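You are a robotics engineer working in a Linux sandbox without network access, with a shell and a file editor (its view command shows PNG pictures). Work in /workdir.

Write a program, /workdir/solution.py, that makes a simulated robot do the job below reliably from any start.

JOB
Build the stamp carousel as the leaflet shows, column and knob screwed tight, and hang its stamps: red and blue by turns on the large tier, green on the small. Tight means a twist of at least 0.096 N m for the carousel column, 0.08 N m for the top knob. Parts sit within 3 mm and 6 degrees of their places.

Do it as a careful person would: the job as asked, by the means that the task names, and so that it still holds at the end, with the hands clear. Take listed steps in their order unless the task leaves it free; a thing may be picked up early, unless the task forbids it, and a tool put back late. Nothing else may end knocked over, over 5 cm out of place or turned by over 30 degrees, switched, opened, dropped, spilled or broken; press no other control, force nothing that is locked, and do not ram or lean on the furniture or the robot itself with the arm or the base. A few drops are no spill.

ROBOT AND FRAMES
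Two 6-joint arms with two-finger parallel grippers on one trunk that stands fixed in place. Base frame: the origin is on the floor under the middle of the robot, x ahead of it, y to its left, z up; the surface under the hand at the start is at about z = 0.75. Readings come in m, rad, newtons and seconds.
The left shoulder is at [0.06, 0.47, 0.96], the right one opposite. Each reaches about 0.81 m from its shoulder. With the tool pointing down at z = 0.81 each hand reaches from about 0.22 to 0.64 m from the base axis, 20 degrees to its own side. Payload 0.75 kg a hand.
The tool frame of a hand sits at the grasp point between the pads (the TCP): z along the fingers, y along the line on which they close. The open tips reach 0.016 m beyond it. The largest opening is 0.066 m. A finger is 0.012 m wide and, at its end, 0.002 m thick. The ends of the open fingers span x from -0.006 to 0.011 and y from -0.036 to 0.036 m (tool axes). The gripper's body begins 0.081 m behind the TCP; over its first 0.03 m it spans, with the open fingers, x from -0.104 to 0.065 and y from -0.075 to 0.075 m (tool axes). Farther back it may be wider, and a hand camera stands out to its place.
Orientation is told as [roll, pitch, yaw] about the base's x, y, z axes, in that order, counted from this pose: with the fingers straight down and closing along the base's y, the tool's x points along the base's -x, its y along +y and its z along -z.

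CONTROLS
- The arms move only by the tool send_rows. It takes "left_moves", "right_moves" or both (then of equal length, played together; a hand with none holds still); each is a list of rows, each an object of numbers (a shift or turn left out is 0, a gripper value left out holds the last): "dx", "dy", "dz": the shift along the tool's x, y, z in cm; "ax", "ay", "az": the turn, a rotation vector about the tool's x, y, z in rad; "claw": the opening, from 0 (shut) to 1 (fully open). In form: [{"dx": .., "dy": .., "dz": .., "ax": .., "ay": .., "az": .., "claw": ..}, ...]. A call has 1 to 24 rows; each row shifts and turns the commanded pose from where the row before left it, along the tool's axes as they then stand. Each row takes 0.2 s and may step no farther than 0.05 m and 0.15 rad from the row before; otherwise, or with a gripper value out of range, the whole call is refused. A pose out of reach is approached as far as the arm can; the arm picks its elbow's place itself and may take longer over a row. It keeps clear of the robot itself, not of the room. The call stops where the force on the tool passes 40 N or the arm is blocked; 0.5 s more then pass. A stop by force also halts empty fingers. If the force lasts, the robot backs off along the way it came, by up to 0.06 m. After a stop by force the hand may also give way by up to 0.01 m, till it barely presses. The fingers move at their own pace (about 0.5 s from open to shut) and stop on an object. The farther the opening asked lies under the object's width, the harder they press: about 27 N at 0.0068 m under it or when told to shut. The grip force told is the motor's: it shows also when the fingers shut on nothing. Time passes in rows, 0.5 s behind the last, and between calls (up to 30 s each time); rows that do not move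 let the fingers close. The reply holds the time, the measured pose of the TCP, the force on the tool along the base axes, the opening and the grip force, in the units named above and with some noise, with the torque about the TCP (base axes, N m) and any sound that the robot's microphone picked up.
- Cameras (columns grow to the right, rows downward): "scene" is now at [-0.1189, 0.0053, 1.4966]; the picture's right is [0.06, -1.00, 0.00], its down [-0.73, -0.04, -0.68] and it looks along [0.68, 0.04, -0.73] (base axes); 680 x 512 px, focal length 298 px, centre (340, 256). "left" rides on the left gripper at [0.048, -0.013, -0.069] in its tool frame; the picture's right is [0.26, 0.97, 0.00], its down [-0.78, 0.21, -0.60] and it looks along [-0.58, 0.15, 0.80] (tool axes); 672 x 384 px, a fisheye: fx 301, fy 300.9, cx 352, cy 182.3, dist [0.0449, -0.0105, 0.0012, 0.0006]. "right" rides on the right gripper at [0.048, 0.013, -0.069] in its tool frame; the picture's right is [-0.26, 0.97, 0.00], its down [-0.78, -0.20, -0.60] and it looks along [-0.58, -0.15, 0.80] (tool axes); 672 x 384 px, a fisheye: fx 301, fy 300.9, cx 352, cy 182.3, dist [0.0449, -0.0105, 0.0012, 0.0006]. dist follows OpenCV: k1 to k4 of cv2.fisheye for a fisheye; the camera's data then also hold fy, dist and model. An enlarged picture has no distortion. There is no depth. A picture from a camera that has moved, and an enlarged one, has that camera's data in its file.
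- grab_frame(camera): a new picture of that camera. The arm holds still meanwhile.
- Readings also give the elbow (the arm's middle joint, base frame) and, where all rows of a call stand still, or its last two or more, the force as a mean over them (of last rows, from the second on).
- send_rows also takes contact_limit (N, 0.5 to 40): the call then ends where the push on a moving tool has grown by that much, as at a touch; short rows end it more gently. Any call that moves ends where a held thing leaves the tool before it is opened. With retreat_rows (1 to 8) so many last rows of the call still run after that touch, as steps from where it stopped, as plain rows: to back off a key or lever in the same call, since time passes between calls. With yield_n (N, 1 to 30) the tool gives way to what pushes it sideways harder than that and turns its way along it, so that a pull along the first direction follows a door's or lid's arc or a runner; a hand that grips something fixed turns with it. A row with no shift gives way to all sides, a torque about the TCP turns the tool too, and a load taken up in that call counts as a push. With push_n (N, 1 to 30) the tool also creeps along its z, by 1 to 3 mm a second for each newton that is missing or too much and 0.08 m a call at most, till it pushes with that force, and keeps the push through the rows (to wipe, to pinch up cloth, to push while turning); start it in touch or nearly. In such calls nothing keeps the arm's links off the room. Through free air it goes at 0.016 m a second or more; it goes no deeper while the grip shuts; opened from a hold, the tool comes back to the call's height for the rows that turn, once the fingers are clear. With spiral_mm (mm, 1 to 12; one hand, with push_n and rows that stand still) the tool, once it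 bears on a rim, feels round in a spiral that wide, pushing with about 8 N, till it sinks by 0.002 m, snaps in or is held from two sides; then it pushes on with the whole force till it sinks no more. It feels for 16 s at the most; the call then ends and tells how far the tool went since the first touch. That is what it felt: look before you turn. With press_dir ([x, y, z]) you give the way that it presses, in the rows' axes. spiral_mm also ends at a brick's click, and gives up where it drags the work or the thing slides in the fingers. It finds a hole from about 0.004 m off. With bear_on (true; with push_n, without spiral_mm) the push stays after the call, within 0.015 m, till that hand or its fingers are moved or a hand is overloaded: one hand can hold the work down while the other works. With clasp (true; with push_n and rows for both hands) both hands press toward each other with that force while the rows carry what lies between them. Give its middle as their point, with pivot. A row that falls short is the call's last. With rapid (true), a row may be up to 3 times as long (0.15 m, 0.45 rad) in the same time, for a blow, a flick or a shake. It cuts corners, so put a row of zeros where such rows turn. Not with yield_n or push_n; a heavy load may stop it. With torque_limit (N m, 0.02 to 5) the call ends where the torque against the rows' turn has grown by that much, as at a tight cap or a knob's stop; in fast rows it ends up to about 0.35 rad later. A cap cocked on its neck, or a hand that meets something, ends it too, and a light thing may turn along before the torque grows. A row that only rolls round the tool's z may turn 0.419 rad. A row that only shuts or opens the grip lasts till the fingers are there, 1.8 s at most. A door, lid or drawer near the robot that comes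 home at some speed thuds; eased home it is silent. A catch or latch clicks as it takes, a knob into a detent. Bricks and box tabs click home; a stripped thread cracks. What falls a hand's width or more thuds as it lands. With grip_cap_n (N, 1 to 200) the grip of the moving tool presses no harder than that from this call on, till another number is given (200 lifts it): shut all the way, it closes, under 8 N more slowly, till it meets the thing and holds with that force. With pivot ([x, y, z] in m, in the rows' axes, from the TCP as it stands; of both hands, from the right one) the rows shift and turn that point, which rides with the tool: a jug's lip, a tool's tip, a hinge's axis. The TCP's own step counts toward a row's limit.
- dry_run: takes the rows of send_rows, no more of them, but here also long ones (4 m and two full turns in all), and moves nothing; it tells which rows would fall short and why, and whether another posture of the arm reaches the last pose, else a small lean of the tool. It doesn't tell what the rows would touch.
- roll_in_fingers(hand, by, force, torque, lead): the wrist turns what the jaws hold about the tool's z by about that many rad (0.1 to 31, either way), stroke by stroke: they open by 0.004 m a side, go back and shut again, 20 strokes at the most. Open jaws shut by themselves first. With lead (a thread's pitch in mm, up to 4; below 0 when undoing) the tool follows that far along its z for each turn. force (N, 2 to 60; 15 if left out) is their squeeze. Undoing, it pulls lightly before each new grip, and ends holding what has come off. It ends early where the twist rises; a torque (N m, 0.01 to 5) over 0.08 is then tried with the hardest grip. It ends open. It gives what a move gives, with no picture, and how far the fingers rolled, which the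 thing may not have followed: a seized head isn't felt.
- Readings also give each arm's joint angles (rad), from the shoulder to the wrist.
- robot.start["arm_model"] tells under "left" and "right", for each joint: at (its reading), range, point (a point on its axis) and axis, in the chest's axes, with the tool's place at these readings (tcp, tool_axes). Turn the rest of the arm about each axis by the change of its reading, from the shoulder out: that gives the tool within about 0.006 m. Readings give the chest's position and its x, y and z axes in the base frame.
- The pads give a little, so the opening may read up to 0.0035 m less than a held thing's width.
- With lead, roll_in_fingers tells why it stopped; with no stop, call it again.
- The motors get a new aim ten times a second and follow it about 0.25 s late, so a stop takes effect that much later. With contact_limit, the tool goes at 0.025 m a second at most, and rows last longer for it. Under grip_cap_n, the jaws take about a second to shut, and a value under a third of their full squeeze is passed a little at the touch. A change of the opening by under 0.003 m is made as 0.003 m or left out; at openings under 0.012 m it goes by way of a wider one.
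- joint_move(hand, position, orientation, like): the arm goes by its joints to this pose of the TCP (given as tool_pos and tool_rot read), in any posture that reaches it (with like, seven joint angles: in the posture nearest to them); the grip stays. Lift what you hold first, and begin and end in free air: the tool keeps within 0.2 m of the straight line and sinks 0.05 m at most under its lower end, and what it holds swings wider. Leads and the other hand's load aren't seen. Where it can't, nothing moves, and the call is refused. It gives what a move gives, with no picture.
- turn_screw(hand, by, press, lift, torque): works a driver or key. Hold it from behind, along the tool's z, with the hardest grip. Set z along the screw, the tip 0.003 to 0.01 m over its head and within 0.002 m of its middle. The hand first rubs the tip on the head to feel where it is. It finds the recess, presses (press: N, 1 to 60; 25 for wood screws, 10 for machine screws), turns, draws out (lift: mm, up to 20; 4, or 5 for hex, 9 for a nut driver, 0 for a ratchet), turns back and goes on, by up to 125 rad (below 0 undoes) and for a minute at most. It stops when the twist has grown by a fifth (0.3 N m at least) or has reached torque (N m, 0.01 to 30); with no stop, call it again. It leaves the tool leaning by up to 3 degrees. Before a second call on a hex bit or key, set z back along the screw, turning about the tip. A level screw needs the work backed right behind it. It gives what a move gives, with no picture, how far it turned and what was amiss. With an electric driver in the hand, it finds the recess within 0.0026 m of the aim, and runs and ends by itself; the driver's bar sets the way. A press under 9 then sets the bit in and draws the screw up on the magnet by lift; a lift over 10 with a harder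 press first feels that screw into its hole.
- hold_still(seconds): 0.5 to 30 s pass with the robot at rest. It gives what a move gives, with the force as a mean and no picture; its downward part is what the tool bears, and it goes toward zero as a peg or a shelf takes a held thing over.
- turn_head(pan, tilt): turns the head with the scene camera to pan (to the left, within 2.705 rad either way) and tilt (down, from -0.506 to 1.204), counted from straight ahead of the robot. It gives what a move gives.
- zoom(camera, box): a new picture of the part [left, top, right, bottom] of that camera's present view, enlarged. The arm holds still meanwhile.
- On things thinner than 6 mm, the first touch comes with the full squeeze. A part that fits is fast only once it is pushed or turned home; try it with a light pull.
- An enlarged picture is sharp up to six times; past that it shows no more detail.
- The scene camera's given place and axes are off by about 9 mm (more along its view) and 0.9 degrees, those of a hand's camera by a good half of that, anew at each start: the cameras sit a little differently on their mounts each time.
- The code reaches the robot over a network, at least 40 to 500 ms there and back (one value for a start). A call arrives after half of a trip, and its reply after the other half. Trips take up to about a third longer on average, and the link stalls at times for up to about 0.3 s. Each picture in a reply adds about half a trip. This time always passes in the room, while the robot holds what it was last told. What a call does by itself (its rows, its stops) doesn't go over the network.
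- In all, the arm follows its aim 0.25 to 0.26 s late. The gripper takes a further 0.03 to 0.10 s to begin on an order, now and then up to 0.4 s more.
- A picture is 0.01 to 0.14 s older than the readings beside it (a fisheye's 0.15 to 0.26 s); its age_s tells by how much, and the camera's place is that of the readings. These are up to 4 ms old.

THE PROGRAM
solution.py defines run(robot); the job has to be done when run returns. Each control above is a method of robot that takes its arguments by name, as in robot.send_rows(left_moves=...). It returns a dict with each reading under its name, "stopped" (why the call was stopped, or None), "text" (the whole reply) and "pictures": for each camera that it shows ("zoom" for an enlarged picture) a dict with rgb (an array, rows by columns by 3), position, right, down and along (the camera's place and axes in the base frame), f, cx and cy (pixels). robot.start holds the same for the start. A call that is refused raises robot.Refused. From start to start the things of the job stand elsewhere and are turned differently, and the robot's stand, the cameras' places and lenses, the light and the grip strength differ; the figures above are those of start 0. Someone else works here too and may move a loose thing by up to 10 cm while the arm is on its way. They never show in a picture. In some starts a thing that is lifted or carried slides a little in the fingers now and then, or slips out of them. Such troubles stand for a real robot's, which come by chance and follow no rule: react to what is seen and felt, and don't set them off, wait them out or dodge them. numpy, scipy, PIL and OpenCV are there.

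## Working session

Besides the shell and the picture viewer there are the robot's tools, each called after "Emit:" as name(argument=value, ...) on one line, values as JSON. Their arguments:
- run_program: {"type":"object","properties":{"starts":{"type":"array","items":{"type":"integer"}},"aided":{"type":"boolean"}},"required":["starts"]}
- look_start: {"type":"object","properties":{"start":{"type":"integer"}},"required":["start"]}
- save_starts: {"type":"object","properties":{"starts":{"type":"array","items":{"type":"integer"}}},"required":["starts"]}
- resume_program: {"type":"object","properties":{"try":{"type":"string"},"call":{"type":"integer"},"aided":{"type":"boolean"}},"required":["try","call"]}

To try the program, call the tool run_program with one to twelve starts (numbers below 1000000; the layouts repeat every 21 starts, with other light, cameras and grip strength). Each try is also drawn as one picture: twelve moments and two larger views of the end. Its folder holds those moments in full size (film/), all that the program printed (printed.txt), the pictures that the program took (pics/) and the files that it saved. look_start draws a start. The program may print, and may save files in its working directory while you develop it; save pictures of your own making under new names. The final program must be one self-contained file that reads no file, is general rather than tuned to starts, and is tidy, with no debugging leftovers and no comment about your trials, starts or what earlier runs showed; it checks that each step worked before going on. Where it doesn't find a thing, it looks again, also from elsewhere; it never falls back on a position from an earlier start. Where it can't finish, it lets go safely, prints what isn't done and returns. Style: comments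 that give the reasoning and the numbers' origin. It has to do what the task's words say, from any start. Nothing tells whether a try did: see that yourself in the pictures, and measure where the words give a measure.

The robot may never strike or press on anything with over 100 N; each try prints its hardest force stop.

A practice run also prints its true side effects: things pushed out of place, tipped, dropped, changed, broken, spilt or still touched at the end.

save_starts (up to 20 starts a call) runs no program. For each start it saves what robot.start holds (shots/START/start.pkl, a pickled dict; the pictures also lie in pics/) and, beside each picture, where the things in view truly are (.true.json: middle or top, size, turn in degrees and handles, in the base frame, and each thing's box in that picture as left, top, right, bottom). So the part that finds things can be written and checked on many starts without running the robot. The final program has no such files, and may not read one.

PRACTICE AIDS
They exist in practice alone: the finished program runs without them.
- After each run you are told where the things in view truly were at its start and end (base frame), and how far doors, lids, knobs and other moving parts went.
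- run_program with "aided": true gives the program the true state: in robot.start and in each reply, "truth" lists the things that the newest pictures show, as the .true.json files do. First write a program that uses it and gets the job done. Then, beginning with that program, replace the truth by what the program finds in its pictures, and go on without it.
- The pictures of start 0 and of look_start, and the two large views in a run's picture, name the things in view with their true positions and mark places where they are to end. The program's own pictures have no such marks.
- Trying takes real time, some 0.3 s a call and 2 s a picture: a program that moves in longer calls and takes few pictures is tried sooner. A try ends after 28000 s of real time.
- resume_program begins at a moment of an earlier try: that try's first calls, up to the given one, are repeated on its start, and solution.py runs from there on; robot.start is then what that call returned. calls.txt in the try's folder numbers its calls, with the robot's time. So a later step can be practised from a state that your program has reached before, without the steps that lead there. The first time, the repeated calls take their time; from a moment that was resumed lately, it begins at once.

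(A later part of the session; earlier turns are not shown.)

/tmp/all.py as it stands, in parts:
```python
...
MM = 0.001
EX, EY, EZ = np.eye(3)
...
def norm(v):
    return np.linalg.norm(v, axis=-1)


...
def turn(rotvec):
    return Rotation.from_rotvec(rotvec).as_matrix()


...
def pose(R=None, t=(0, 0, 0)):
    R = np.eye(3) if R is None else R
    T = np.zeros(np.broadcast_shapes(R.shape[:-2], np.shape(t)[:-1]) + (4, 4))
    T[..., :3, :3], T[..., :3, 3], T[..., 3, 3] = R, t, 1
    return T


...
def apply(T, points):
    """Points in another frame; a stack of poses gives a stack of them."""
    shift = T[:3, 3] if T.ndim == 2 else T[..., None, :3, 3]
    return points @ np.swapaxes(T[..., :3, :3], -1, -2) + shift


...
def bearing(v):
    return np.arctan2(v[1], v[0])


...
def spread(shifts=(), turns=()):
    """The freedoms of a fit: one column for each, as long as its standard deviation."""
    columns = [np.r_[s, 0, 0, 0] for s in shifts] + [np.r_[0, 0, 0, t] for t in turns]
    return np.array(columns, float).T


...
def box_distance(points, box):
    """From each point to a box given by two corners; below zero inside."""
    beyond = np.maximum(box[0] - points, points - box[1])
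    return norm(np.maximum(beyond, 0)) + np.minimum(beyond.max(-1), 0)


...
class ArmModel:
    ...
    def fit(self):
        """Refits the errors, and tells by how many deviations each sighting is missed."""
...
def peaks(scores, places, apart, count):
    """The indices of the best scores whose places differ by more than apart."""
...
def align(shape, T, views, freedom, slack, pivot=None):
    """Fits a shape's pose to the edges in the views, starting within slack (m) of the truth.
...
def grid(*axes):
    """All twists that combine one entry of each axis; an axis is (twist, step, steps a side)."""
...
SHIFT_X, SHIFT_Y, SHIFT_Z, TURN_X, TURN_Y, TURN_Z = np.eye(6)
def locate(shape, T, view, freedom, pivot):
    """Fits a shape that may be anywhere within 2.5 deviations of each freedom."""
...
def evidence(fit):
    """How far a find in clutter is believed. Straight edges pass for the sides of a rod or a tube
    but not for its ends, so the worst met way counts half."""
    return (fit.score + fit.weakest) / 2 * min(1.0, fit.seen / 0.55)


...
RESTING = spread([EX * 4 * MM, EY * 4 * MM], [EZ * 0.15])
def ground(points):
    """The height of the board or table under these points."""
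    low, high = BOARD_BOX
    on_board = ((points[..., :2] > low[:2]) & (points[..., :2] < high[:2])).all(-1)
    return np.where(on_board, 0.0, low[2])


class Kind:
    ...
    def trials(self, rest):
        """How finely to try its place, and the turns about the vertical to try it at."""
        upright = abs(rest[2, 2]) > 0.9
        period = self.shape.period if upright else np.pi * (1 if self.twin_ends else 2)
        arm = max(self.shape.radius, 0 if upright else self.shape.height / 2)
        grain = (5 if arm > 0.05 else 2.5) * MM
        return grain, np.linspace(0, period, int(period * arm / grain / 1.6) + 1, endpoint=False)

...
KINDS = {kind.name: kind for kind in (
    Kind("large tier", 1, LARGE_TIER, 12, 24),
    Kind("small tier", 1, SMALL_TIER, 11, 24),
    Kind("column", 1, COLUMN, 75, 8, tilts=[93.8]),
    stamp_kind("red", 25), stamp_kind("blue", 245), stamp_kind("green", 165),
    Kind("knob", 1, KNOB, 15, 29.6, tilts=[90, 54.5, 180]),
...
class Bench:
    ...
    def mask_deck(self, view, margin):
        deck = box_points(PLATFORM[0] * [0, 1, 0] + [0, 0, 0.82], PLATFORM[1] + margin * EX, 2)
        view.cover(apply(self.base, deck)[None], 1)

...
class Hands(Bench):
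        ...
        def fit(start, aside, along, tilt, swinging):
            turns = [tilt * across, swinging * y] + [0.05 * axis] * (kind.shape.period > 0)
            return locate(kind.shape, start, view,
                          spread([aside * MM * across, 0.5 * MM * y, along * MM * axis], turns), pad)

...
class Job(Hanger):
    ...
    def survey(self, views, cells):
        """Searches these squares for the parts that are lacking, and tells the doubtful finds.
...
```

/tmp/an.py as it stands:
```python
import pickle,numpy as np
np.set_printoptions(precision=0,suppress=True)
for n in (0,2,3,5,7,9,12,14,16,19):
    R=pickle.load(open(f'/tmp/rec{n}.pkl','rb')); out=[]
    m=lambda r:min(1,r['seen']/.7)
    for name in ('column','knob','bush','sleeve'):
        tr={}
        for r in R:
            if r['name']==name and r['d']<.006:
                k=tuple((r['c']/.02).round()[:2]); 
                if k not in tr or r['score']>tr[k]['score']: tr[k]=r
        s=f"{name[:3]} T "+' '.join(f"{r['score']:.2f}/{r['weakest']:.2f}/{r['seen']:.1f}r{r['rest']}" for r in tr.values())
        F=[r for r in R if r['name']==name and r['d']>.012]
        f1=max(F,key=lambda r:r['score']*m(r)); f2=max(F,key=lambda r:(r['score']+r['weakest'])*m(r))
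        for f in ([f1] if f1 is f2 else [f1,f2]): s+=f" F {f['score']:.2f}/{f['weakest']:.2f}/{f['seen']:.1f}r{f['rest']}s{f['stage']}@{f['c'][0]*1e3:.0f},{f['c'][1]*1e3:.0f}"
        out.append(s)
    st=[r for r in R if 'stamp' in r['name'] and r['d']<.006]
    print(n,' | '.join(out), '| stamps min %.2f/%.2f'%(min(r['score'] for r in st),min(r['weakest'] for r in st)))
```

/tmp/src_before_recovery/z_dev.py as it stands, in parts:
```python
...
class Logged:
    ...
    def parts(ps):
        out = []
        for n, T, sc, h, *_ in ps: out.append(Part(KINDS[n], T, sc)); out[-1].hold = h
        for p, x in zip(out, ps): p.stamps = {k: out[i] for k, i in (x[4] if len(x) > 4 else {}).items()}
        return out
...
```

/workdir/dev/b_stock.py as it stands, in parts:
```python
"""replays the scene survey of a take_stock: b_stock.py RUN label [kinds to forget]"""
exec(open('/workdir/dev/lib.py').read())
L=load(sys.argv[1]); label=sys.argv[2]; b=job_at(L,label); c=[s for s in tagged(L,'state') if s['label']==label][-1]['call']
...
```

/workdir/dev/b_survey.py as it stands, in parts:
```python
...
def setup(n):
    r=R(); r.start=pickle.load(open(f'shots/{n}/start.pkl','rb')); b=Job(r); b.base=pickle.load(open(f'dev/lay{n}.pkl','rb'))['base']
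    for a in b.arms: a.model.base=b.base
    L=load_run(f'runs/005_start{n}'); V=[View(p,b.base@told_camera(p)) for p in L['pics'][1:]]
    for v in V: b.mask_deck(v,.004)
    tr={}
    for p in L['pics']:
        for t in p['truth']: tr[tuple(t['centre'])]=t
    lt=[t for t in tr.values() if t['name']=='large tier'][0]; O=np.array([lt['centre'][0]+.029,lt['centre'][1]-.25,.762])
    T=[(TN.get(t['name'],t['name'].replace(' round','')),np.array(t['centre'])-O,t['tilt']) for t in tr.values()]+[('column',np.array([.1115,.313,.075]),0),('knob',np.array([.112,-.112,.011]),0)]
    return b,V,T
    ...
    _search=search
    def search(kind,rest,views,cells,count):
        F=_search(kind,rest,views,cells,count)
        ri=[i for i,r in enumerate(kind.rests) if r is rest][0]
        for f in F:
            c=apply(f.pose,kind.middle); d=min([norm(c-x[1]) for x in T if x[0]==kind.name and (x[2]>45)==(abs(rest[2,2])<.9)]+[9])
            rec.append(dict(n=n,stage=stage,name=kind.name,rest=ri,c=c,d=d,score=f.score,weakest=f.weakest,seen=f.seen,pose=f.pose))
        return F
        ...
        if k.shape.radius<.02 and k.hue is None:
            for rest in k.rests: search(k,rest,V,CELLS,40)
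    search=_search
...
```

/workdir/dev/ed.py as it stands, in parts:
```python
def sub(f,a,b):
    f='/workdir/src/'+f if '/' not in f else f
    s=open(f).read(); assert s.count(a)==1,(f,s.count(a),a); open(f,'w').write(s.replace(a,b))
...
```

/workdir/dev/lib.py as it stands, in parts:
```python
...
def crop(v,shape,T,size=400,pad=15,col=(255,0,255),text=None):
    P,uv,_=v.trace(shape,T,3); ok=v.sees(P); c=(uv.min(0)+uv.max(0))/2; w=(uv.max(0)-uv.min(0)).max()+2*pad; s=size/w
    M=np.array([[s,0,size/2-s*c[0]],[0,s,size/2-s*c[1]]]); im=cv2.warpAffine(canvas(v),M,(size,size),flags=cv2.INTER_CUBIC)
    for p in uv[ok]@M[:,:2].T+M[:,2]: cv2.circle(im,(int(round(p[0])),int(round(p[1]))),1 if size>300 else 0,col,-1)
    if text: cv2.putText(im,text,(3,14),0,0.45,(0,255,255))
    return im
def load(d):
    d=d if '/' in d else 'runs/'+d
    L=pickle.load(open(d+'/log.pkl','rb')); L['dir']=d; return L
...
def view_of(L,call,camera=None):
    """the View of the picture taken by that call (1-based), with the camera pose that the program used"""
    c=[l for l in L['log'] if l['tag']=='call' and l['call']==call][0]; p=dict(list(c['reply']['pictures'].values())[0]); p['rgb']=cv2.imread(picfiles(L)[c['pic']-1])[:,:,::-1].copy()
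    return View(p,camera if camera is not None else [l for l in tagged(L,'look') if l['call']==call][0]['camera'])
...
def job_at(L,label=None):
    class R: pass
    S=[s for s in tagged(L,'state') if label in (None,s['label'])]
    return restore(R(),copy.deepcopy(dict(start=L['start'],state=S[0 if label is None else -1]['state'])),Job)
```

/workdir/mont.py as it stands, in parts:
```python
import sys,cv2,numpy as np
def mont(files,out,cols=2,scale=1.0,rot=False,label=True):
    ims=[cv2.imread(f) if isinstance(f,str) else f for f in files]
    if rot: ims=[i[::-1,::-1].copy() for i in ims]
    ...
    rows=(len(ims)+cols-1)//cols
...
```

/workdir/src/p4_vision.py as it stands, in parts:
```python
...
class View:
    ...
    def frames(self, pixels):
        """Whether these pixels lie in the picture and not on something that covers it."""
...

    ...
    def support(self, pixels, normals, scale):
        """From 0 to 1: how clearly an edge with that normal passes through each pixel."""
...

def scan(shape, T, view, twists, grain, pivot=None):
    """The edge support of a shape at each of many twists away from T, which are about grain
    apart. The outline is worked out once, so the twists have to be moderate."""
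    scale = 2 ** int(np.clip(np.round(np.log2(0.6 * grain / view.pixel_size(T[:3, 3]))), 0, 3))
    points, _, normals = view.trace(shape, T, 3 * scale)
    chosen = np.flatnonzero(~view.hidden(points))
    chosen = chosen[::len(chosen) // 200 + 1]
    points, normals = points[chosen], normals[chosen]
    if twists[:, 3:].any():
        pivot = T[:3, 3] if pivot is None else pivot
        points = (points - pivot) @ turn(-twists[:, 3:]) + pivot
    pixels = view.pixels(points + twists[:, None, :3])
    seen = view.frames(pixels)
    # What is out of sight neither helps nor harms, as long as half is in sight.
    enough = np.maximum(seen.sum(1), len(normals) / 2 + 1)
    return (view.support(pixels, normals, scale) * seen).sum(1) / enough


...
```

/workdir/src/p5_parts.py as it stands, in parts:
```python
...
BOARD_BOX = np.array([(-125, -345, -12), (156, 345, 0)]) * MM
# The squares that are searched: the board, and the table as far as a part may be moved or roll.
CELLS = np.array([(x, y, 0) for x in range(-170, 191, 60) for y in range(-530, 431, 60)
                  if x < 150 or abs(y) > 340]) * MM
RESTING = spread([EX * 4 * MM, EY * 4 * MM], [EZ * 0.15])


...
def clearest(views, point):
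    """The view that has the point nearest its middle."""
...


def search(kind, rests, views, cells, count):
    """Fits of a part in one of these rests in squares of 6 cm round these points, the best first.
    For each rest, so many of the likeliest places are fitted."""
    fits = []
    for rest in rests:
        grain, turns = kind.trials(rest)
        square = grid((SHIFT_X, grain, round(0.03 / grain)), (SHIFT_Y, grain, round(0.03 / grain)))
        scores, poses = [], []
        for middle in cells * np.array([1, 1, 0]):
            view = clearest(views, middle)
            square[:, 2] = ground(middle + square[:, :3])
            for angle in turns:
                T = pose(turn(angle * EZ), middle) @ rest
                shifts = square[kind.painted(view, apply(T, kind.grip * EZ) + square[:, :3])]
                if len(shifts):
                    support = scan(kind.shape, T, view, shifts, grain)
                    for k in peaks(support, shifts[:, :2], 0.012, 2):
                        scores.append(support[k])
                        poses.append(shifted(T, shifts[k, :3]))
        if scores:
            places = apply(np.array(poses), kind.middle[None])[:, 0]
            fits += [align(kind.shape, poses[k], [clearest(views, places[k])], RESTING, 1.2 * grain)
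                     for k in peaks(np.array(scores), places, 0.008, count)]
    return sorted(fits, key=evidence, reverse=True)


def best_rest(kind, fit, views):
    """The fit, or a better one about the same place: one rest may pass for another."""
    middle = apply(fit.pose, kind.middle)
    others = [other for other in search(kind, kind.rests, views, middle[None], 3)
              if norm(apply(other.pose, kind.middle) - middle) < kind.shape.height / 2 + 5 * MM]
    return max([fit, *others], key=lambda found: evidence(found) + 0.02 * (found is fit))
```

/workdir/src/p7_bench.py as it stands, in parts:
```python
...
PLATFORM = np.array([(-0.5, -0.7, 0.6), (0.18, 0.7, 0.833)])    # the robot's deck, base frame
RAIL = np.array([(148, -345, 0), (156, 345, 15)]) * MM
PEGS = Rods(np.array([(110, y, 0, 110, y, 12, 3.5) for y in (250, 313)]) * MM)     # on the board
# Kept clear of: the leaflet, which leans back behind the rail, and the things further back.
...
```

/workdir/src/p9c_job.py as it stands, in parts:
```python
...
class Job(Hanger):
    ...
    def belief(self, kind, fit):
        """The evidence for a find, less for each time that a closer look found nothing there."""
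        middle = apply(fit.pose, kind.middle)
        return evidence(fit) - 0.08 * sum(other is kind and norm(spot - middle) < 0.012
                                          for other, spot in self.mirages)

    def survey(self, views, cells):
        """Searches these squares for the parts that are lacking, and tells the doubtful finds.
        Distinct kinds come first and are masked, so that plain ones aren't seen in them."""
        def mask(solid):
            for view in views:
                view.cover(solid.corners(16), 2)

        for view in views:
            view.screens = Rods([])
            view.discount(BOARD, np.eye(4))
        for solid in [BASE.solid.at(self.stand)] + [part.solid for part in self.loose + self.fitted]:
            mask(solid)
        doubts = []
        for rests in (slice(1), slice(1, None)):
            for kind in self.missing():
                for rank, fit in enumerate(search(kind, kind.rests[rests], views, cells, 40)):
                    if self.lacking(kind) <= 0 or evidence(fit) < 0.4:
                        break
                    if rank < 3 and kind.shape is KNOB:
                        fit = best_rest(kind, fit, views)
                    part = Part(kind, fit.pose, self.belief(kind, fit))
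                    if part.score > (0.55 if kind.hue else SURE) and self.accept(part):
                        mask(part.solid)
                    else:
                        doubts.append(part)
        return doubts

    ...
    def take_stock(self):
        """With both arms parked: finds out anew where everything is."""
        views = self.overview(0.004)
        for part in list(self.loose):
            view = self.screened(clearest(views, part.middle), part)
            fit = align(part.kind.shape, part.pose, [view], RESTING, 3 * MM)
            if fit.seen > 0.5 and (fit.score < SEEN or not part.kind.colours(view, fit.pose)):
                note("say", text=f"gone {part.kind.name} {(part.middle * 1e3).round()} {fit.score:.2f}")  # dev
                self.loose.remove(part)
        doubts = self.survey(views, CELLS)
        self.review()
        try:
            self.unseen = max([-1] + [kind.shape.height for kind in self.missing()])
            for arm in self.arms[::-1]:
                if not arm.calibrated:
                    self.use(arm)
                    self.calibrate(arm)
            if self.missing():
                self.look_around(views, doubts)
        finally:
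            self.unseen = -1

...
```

View /tmp/a.png

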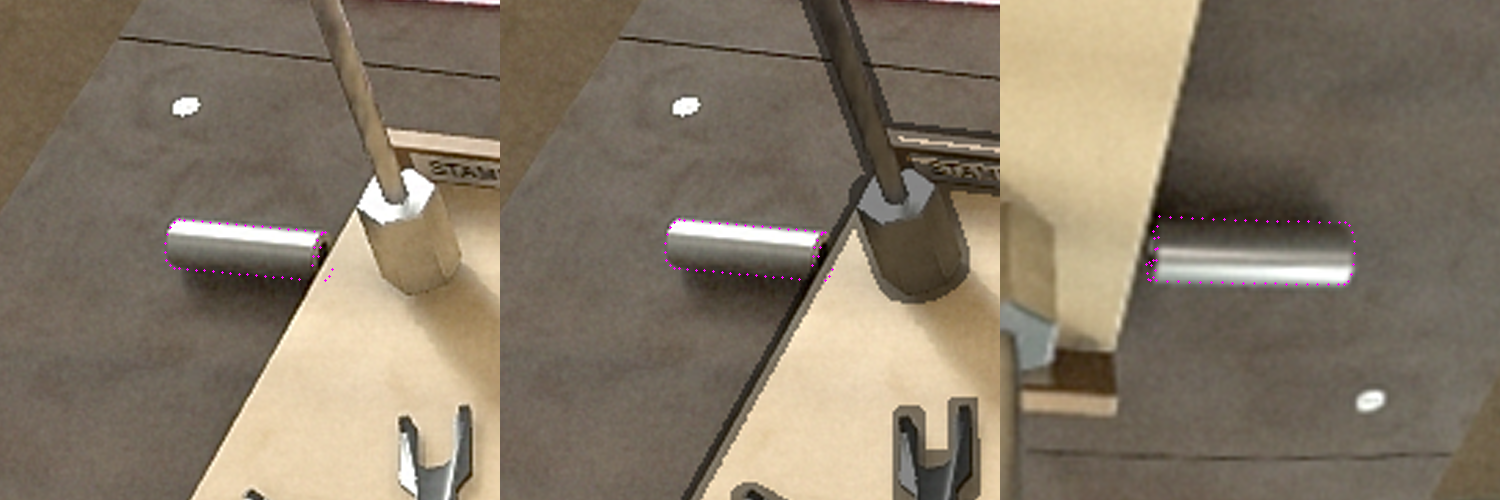

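```bash
cd /workdir && cat > /tmp/e6.py <<'EOF'
import sys; sys.path.insert(0,'/workdir/dev')
from ed import *
sub('p4_vision.py','''def scan(shape, T, view, twists, grain, pivot=None):
    """The edge support of a shape at each of many twists away from T, which are about grain
    apart. The outline is worked out once, so the twists have to be moderate."""''','''def scan(shape, T, view, twists, grain, pivot=None, evenly=False):
    """The edge support of a shape at each of many twists away from T, which are about grain
    apart. The outline is worked out once, so the twists have to be moderate. Evenly, short ends
    count as much as long sides."""''')
sub('p4_vision.py','''    seen = view.frames(pixels)
    # What is out of sight neither helps nor harms, as long as half is in sight.
    enough = np.maximum(seen.sum(1), len(normals) / 2 + 1)
    return (view.support(pixels, normals, scale) * seen).sum(1) / enough
''','''    weights = 1 / ((normals @ normals.T) ** 4).sum(1) if evenly else np.ones(len(normals))
    seen = view.frames(pixels) * weights
    # What is out of sight neither helps nor harms, as long as half is in sight.
    enough = np.maximum(seen.sum(1), weights.sum() / 2 + 1e-6)
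    return (view.support(pixels, normals, scale) * seen).sum(1) / enough
''')
sub('p5_parts.py','scan(kind.shape, T, view, shifts, grain)','scan(kind.shape, T, view, shifts, grain, evenly=True)')
sub('p5_parts.py','''    return sorted(fits, key=evidence, reverse=True)
''','''    corners = kind.shape.corners
    return sorted((fit for fit in fits if all(box_distance(apply(fit.pose, corners), box).min() > -3.5 * MM
                                              for box in (BOARD_BOX, RAIL))), key=evidence, reverse=True)
''')
sub('p7_bench.py','''RAIL = np.array([(148, -345, 0), (156, 345, 15)]) * MM
''','')
sub('p5_parts.py','''# The squares that are searched''','''RAIL = np.array([(148, -345, 0), (156, 345, 15)]) * MM
# The squares that are searched''')
s=open('/workdir/dev/b_survey.py').read()
s=s.replace('''    def search(kind,rest,views,cells,count):
        F=_search(kind,rest,views,cells,count)
        ri=[i for i,r in enumerate(kind.rests) if r is rest][0]
        for f in F:
''','''    def search(kind,rests,views,cells,count):
        F=_search(kind,rests,views,cells,count)
        for f in F:
            ri=int(np.argmin([abs(r[2,2]-f.pose[2,2]) for r in kind.rests])); rest=kind.rests[ri]
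''').replace("for rest in k.rests: search(k,rest,V,CELLS,40)","search(k,k.rests,V,CELLS,40)")
s=s.replace("('knob',np.array([.112,-.112,.011]),0)]","[('knob',T[:3,3]+.011*EZ,0) for k,T,_ in pickle.load(open(f'dev/lay{n}.pkl','rb'))['parts'] if k=='knob'][0]]")
open('/workdir/dev/b_survey.py','w').write(s)
EOF
python3 /tmp/e6.py; (python3 dev/b_stock.py 018_start3 stock79 all; python3 dev/b_survey.py 0 2 3 5 7) > /tmp/o1.txt 2>&1 & (python3 dev/b_stock.py 018_start12 stock69 all; python3 dev/b_survey.py 9 12 14 16 19) > /tmp/o2.txt 2>&1; wait; cat /tmp/o1.txt /tmp/o2.txt | sed 's/np.float64//g' | cut -c1-330; python3 /tmp/an.py | sed 's/| stamps/|st/' | cut -c1-420
```

```text
['018_start3', 'stock79', 'all'] 23s ['column [111. 313.  74.] 0.76 ', 'knob [ 119. -116.   11.] 0.82 ', 'bush [-108.   30.    5.] 0.93 ', 'bush [-40. 115.   5.] 0.92 '] tilts [(1.0)]
  missing sleeve [('0.53', [199.0, -532.0, -4.0], (0.0)), ('0.51', [215.0, -372.0, 13.0], (1.0)), ('0.45', [123.0, 224.0, 8.0], (0.0)), ('0.43', [220.0, -390.0, 13.0], (1.0))]
  lookouts 428 2s
   lookout left [-100.  270.  120.] [-0.38  0.08 -0.92]
   lookout left [-100.  -90.  120.] [ 0.21  0.32 -0.92]
   lookout right [  60. -360.  120.] [-0.34  0.19 -0.92]
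   lookout left [ 60. 180. 120.] [-0.05  0.39 -0.92]
0 19 18s 44s
2 18 34s 51s
3 19 24s 49s
5 19 20s 57s
7 18 32s 54s
['018_start12', 'stock69', 'all'] 30s ['knob [ 120. -108.   11.] 0.82 ', 'bush [-40. 115.   5.] 0.94 ', 'bush [103.  15.   5.] 0.92 ', 'sleeve [164. 353.  13.] 0.76 '] tilts [(1.0)]
  missing column [('0.67', [111.0, 313.0, 74.0], (1.0)), ('0.53', [139.0, 331.0, 74.0], (1.0)), ('0.53', [146.0, -103.0, 74.0], (1.0)), ('0.48', [151.0, 35.0, 74.0], (1.0))]
  lookouts 503 2s
   lookout left [-180.   90.  120.] [ 0.1  -0.01 -1.  ]
   lookout left [-20. 270. 120.] [-0.3  -0.25 -0.92]
   lookout right [-180. -270.  120.] [ 0.1   0.01 -1.  ]
   lookout left [ 60.   0. 120.] [ 0.07 -0.07 -1.  ]
9 19 20s 47s
12 17 40s 48s
14 17 43s 53s
16 19 21s 51s
19 18 35s 49s
0 col T 0.79/0.71/0.6r0 F 0.51/0.17/0.7r0s0@100,305 F 0.44/0.39/1.0r1s1@214,-429 | kno T 0.87/0.77/0.9r0 F 0.74/0.62/0.9r1s0@115,-112 | bus T 0.96/0.89/1.0r0 0.95/0.89/1.0r0 F 0.76/0.28/1.0r1s1@-192,-273 F 0.63/0.49/1.0r0s0@78,-431 | sle T 0.85/0.76/0.7r0 F 0.71/0.53/0.7r1s1@-197,-257 F 0.63/0.57/1.0r1s1@218,-389 |st min 0.76/0.65
2 col T 0.76/0.66/0.4r0 F 0.69/0.44/0.6r0s0@148,-202 F 0.49/0.46/1.0r0s0@-36,-200 | kno T 0.95/0.88/0.7r0 F 0.80/0.70/0.6r1s0@130,-19 | bus T 0.94/0.87/1.0r0 0.92/0.85/0.9r1 F 0.82/0.25/0.9r1s0@-192,317 F 0.86/0.73/0.6r1s0@-193,-260 | sle T 0.88/0.68/0.7r0 F 0.76/0.56/0.6r1s1@-190,-280 F 0.68/0.55/1.0r1s1@218,-389 |st min 0.87/0.76
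3 col T 0.80/0.66/0.7r0 F 0.58/0.35/0.7r0s0@155,-125 F 0.62/0.53/0.6r0s1@134,-125 | kno T 0.87/0.80/0.9r0 F 0.73/0.67/0.9r2s0@121,-116 | bus T 0.97/0.91/1.0r0 0.97/0.91/1.0r0 F 0.67/0.59/1.0r0s0@213,-394 | sle T 0.78/0.63/0.7r1 F 0.70/0.61/1.0r1s0@223,-390 |st min 0.83/0.73
5 col T 0.73/0.66/0.9r0 F 0.51/0.47/1.0r1s1@206,-428 | kno T 0.91/0.80/0.8r0 F 0.77/0.70/0.8r2s0@127,-107 | bus T 0.94/0.86/0.9r0 0.91/0.82/1.0r0 F 0.75/0.60/1.0r1s1@-192,405 F 0.74/0.65/1.0r0s0@-189,413 | sle T 0.82/0.68/0.7r0 F 0.63/0.52/1.0r0s0@-172,455 |st min 0.81/0.76
7 col T 0.74/0.63/0.5r0 F 0.44/0.28/1.0r1s0@204,-424 F 0.43/0.39/0.7r0s0@130,14 | kno T 0.87/0.77/1.0r0 0.55/0.51/1.0r3 F 0.74/0.67/1.0r2s0@109,-100 | bus T 0.95/0.89/1.0r0 0.90/0.82/0.9r0 F 0.76/0.46/0.8r1s1@107,332 F 0.73/0.60/1.0r1s1@107,314 | sle T 0.78/0.71/0.9r0 F 0.52/0.25/0.9r1s1@125,302 F 0.48/0.43/0.8r0s0@107,310 |st min 0.82/0.75
9 col T 0.78/0.67/0.7r0 F 0.57/0.44/0.6r0s0@140,329 | kno T 0.86/0.73/0.8r0 0.44/0.34/0.8r3 F 0.77/0.69/0.7r1s0@135,-54 | bus T 0.95/0.90/1.0r0 0.93/0.87/1.0r0 F 0.74/0.67/0.8r0s0@-196,389 | sle T 0.82/0.72/1.0r0 F 0.67/0.44/0.6r1s1@218,-382 F 0.62/0.42/0.6r1s1@-200,392 |st min 0.73/0.51
12 col T 0.69/0.55/0.5r0 F 0.59/0.55/0.7r0s1@146,-103 | kno T 0.88/0.79/0.9r0 F 0.71/0.64/0.8r2s0@123,-108 | bus T 0.96/0.90/1.0r0 0.93/0.86/1.0r0 F 0.80/0.31/0.7r1s1@158,353 F 0.60/0.52/1.0r0s0@20,-422 | sle T 0.93/0.03/0.3r0 F 0.60/0.16/0.7r1s0@184,347 F 0.66/0.49/0.5r1s0@-111,246 |st min 0.74/0.60
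14 col T  F 0.53/0.40/1.0r1s0@199,-434 | kno T 0.90/0.82/1.0r0 0.59/0.55/1.0r3 F 0.79/0.65/1.0r1s0@110,-99 | bus T 0.96/0.88/1.0r0 0.92/0.84/1.0r0 F 0.81/0.35/0.8r1s1@-190,319 F 0.65/0.54/1.0r0s0@213,-395 | sle T  F 0.70/0.62/1.0r1s0@217,-389 |st min 0.86/0.78
16 col T 0.79/0.63/0.6r0 F 0.59/0.22/0.7r0s0@151,-202 F 0.46/0.42/1.0r1s1@200,-440 | kno T 0.86/0.76/1.0r0 0.57/0.48/1.0r3 F 0.71/0.55/1.0r1s0@110,-99 F 0.68/0.61/1.0r2s0@109,-100 | bus T 0.95/0.89/1.0r0 0.85/0.73/1.0r1 F 0.60/0.48/1.0r1s0@213,-368 | sle T 0.84/0.76/1.0r0 F 0.63/0.58/1.0r1s1@220,-413 |st min 0.80/0.69
19 col T 0.78/0.59/0.9r0 F 0.56/0.32/0.8r0s0@122,319 | kno T 0.87/0.79/1.0r0 0.54/0.48/1.0r3 F 0.69/0.60/1.0r2s0@109,-100 | bus T 0.96/0.91/1.0r0 0.94/0.88/0.8r0 F 0.75/0.47/1.0r1s1@217,390 | sle T 0.88/0.82/1.0r0 F 0.58/0.30/0.9r1s1@120,304 F 0.52/0.39/0.7r0s0@-130,443 |st min 0.83/0.78
```

```bash
cd /workdir && cat > /tmp/d2.py <<'EOF'
exec(open('/workdir/dev/lib.py').read())
L=load('018_start3'); b=job_at(L,'stock79'); b.loose=[p for p in b.loose if p.kind.name!='sleeve']
v=view_of(L,7); b.mask_deck(v,.004); k=KINDS['sleeve']
T=pose(turn(np.pi/2*EZ),(.114,.374,-.012))@k.rests[1]
D=b.survey([v],CELLS[:1])
f=align(k.shape,T,[v],RESTING,.002); print(apply(f.pose,k.middle)*1e3,np.degrees(bearing(f.pose[:3,2])),evidence(f),box_distance(apply(f.pose,k.shape.corners),BOARD_BOX).min())
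g,turns=k.trials(k.rests[1]); print(g,np.degrees(turns))
sq=grid((SHIFT_X,g,12),(SHIFT_Y,g,12)); 
for a in turns[8:13]:
    T=pose(turn(a*EZ),(.13,.37,0))@k.rests[1]; sq[:,2]=ground(np.array([.13,.37,0])+sq[:,:3]); s=scan(k.shape,T,v,sq,g,evenly=True)
    print(round(np.degrees(a)),[(round(s[i],2),((sq[i,:2]+[.13,.37])*1e3).round().tolist()) for i in peaks(s,sq[:,:2],.012,4)])
for f in search(k,k.rests[1:],[v],np.array([[.13,.37,0]]),6): print(apply(f.pose,k.middle)*1e3,evidence(f))
EOF
python3 /tmp/d2.py | sed 's/np.float64//g'
```

```text
[112.61 373.78  -4.06] 91.59021095111088 0.6678916832065522 0.0035668302264005858
0.0025 [  0.   9.  18.  27.  36.  45.  54.  63.  72.  81.  90.  99. 108. 117. 126. 135. 144. 153. 162. 171.]
72 [((0.47), [110.0, 375.0]), ((0.44), [122.0, 372.0]), ((0.38), [118.0, 352.0]), ((0.36), [108.0, 345.0])]
81 [((0.56), [115.0, 375.0]), ((0.5), [103.0, 372.0]), ((0.42), [112.0, 352.0]), ((0.42), [103.0, 345.0])]
90 [((0.68), [115.0, 372.0]), ((0.47), [115.0, 355.0]), ((0.46), [103.0, 372.0]), ((0.42), [103.0, 345.0])]
99 [((0.64), [115.0, 375.0]), ((0.52), [103.0, 372.0]), ((0.48), [108.0, 355.0]), ((0.46), [118.0, 362.0])]
108 [((0.49), [103.0, 372.0]), ((0.47), [115.0, 362.0]), ((0.46), [118.0, 375.0]), ((0.45), [103.0, 355.0])]
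[103.68 372.8   -4.06] 0.389734892882907
[113.9  371.46  -4.06] 0.3292613983266054
[125.4  383.32  -4.06] 0.3176505865255155
[145.61 359.17  -4.06] 0.2832434754826568
```

```bash
cd /workdir && cat >> /tmp/d2.py <<'EOF'
print()
out=[]
for y in (.3725,.375):
  for sl in (.003,.0015,.0005):
    T=pose(turn(np.pi/2*EZ),(.115,y,-.012))@k.rests[1]; f=align(k.shape,T,[v],RESTING,sl); print(y,sl,apply(f.pose,k.middle)*1e3,np.degrees(bearing(f.pose[:3,2])).round(1),np.array([f.score,f.weakest,f.seen]))
    out.append(crop(v,k.shape,f.pose,400,25))
mont(out,'/tmp/a.png',3,1)
EOF
python3 /tmp/d2.py | tail -6
```

```text
0.3725 0.003 [113.9  371.46  -4.06] 86.8 [0.48 0.18 0.71]
0.3725 0.0015 [114.05 371.4   -4.06] 86.5 [0.54 0.35 0.74]
0.3725 0.0005 [114.05 371.4   -4.06] 86.5 [0.54 0.35 0.74]
0.375 0.003 [112.64 373.75  -4.06] 91.7 [0.72 0.58 0.75]
0.375 0.0015 [112.64 373.76  -4.06] 91.7 [0.72 0.58 0.75]
0.375 0.0005 [112.64 373.76  -4.06] 91.7 [0.72 0.58 0.75]
```

View /tmp/a.png

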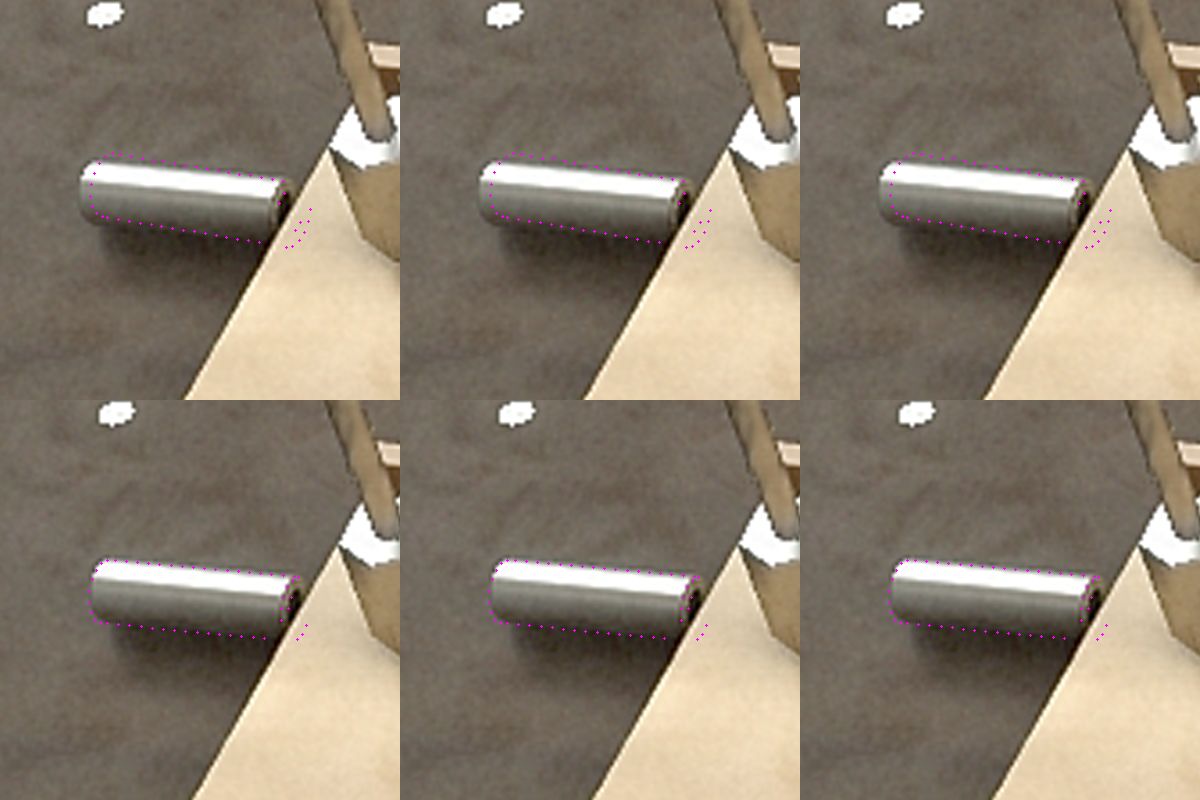

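```bash
cd /workdir && cat > /tmp/e7.py <<'EOF'
import sys; sys.path.insert(0,'/workdir/dev')
from ed import *
sub('p5_parts.py','''            fits += [align(kind.shape, poses[k], [clearest(views, places[k])], RESTING, 1.2 * grain)
                     for k in peaks(np.array(scores), places, 0.008, count)]
''','''            freedom = 0.7 * spread([grain * EX, grain * EY], turns[1:2, None] * EZ)
            fits += [locate(kind.shape, poses[k], clearest(views, places[k]), freedom, places[k])
                     for k in peaks(np.array(scores), places, 0.008, count)]
''')
sub('p5_parts.py','''RESTING = spread([EX * 4 * MM, EY * 4 * MM], [EZ * 0.15])
''','')
sub('p9c_job.py','''align(part.kind.shape, part.pose, [view], RESTING, 3 * MM)''','''align(part.kind.shape, part.pose, [view],
                        spread([4 * MM * EX, 4 * MM * EY], [0.15 * EZ]), 3 * MM)''')
sub('p9c_job.py','views, cells, 40)','views, cells, 14)')
sub('p5_parts.py','middle[None], 3)','middle[None], 2)')
sub('p9c_job.py','''        """The evidence for a find, less for each time that a closer look found nothing there."""
        middle = apply(fit.pose, kind.middle)
        return evidence(fit) - 0.08 * sum(other is kind and norm(spot - middle) < 0.012
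                                          for other, spot in self.mirages)
''','''        """The evidence for a find, less for each time that a closer look found nothing there, and
        less by the table's front edge and its back, where screws and clutter pass for parts."""
        middle = apply(fit.pose, kind.middle)
        misled = sum(other is kind and norm(spot - middle) < 0.012 for other, spot in self.mirages)
        return evidence(fit) - 0.08 * misled - 0.14 * (not -0.165 < middle[0] < 0.185)
''')
sub('/workdir/dev/b_survey.py','search(k,k.rests,V,CELLS,40)','search(k,k.rests,V,CELLS,14)')
sub('/tmp/an.py',"F=[r for r in R if r['name']==name and r['d']>.012]","F=[r for r in R if r['name']==name and r['d']>.012 and -.165<r['c'][0]<.185 and not(name=='knob' and r['stage']==0)]")
EOF
python3 /tmp/e7.py; (python3 dev/b_stock.py 018_start3 stock79 all; python3 dev/b_survey.py 0 2 3 5 7) > /tmp/o1.txt 2>&1 & (python3 dev/b_stock.py 018_start12 stock69 all; python3 dev/b_survey.py 9 12 14 16 19) > /tmp/o2.txt 2>&1; wait; cat /tmp/o1.txt /tmp/o2.txt | sed 's/np.float64//g' | cut -c1-330; python3 /tmp/an.py | sed 's/| stamps/|st/' | cut -c1-420
```

```text
['018_start3', 'stock79', 'all'] 29s ['column [111. 313.  74.] 0.74 ', 'knob [ 119. -116.   11.] 0.82 ', 'bush [-108.   30.    5.] 0.93 ', 'bush [-40. 115.   5.] 0.92 ', 'sleeve [113. 374.  -4.] 0.70 lying'] tilts [(1.0)]
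0 19 23s 48s
2 18 40s 50s
3 19 26s 45s
5 19 20s 50s
7 18 34s 48s
['018_start12', 'stock69', 'all'] 38s ['knob [ 121. -108.   11.] 0.84 ', 'bush [-40. 115.   5.] 0.94 ', 'bush [103.  15.   5.] 0.92 ', 'sleeve [164. 353.  13.] 0.77 '] tilts [(1.0)]
  missing column [('0.62', [111.0, 312.0, 74.0], (1.0)), ('0.55', [146.0, -103.0, 74.0], (1.0)), ('0.51', [139.0, 331.0, 74.0], (1.0)), ('0.47', [150.0, 35.0, 74.0], (1.0))]
  lookouts 503 2s
   lookout left [-180.   90.  120.] [ 0.1  -0.01 -1.  ]
   lookout left [-20. 270. 120.] [-0.3  -0.25 -0.92]
   lookout right [-180. -270.  120.] [ 0.1   0.01 -1.  ]
   lookout left [ 60.   0. 120.] [ 0.07 -0.07 -1.  ]
9 19 26s 49s
12 17 44s 49s
14 17 42s 47s
16 19 22s 44s
19 19 20s 46s
0 col T 0.79/0.70/0.6r0 F 0.57/0.24/0.5r0s1@149,-182 F 0.40/0.37/0.9r0s0@24,-142 | kno T 0.86/0.77/0.9r0 F 0.56/0.39/0.5r2s1@68,-374 F 0.55/0.46/0.5r0s1@-124,36 | bus T 0.96/0.90/1.0r0 0.96/0.90/1.0r0 F 0.61/0.48/1.0r0s0@79,-431 | sle T 0.85/0.76/0.7r0 F 0.42/0.37/0.8r0s0@157,39 |st min 0.77/0.69
2 col T 0.76/0.65/0.4r0 F 0.69/0.45/0.6r0s0@148,-202 F 0.51/0.49/1.0r0s0@-36,-200 | kno T 0.95/0.88/0.7r0 0.53/0.42/0.7r3 F 0.45/0.39/0.9r3s1@117,318 | bus T 0.95/0.88/1.0r0 0.92/0.84/0.9r1 F 0.58/0.42/0.9r0s0@-132,81 F 0.67/0.53/0.6r0s0@138,305 | sle T 0.88/0.67/0.7r0 F 0.70/0.48/0.9r0s0@99,381 |st min 0.87/0.77
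3 col T 0.80/0.66/0.7r0 F 0.61/0.46/0.7r0s0@152,-125 | kno T 0.86/0.80/0.9r0 F 0.50/0.34/0.6r0s1@-127,22 F 0.59/0.50/0.5r0s1@110,-108 | bus T 0.97/0.92/1.0r0 0.97/0.91/1.0r0 F 0.61/0.36/0.5r0s1@100,379 F 0.45/0.33/0.6r0s0@-131,-295 | sle T 0.79/0.65/0.7r1 F 0.50/0.40/0.7r0s0@155,41 |st min 0.84/0.74
5 col T 0.73/0.68/0.9r0 F 0.42/0.38/0.9r0s0@-119,-251 | kno T 0.91/0.79/0.8r0 F 0.50/0.29/0.7r1s1@-119,-236 | bus T 0.95/0.88/0.9r0 0.91/0.82/1.0r0 F 0.56/0.42/0.7r0s0@138,242 | sle T 0.83/0.71/0.7r0 F 0.48/0.42/0.8r0s0@157,0 |st min 0.82/0.76
7 col T 0.74/0.65/0.5r0 F 0.48/0.35/0.8r0s0@141,-133 F 0.47/0.44/0.6r0s0@136,17 | kno T 0.88/0.79/1.0r0 0.55/0.51/1.0r3 F 0.56/0.47/0.7r2s1@131,331 | bus T 0.95/0.89/1.0r0 0.90/0.82/0.9r0 F 0.81/0.13/0.7r1s1@-25,55 F 0.73/0.61/1.0r1s1@108,314 | sle T 0.78/0.71/0.9r0 F 0.48/0.43/0.8r0s0@107,309 |st min 0.84/0.77
9 col T 0.78/0.67/0.7r0 F 0.61/0.41/0.6r0s0@140,329 | kno T 0.86/0.73/0.8r0 0.45/0.34/0.8r3 F 0.48/0.37/0.6r3s1@133,291 | bus T 0.95/0.90/1.0r0 0.93/0.87/1.0r0 F 0.58/0.47/1.0r0s0@-46,-427 | sle T 0.82/0.71/1.0r0 F 0.44/0.22/0.9r1s1@123,224 F 0.41/0.37/1.0r0s0@-68,-405 |st min 0.73/0.51
12 col T 0.70/0.57/0.5r0 F 0.62/0.60/0.7r0s1@148,-103 | kno T 0.88/0.83/0.9r0 F 0.69/0.54/0.6r2s1@135,332 | bus T 0.96/0.90/1.0r0 0.94/0.86/1.0r0 F 0.77/0.09/0.7r1s1@175,364 F 0.61/0.51/1.0r0s0@19,-422 | sle T 0.90/0.14/0.4r0 F 0.66/0.40/0.7r0s0@136,334 |st min 0.75/0.64
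14 col T  F 0.51/0.35/1.0r0s0@-32,-256 | kno T 0.90/0.81/1.0r0 0.58/0.53/1.0r3 F 0.49/0.22/0.7r2s1@-32,-87 F 0.40/0.33/0.7r3s1@-126,-307 | bus T 0.96/0.88/1.0r0 0.92/0.85/1.0r0 F 0.47/0.34/0.7r0s1@-125,98 | sle T  F 0.46/0.40/1.0r0s0@159,-522 |st min 0.87/0.79
16 col T 0.78/0.66/0.6r0 F 0.60/0.25/0.7r0s0@150,-202 | kno T 0.86/0.77/1.0r0 0.57/0.48/1.0r3 F 0.57/0.33/0.5r2s1@-92,-141 F 0.43/0.37/0.6r3s1@141,283 | bus T 0.95/0.90/1.0r0 0.85/0.73/1.0r1 F 0.59/0.45/1.0r0s0@177,440 | sle T 0.85/0.76/1.0r0 F 0.50/0.47/0.8r0s0@-154,-47 |st min 0.81/0.68
19 col T 0.78/0.62/0.9r0 F 0.62/0.38/0.9r0s0@101,306 | kno T 0.86/0.78/1.0r0 0.55/0.48/1.0r3 F 0.50/0.24/0.7r2s1@135,277 F 0.47/0.42/0.7r3s1@134,291 | bus T 0.96/0.91/1.0r0 0.94/0.88/0.8r0 F 0.59/0.34/0.7r1s1@114,358 F 0.52/0.42/1.0r0s0@174,402 | sle T 0.88/0.81/1.0r0 F 0.65/0.16/0.5r1s1@17,-53 F 0.42/0.36/0.8r0s0@143,49 |st min 0.82/0.78
```

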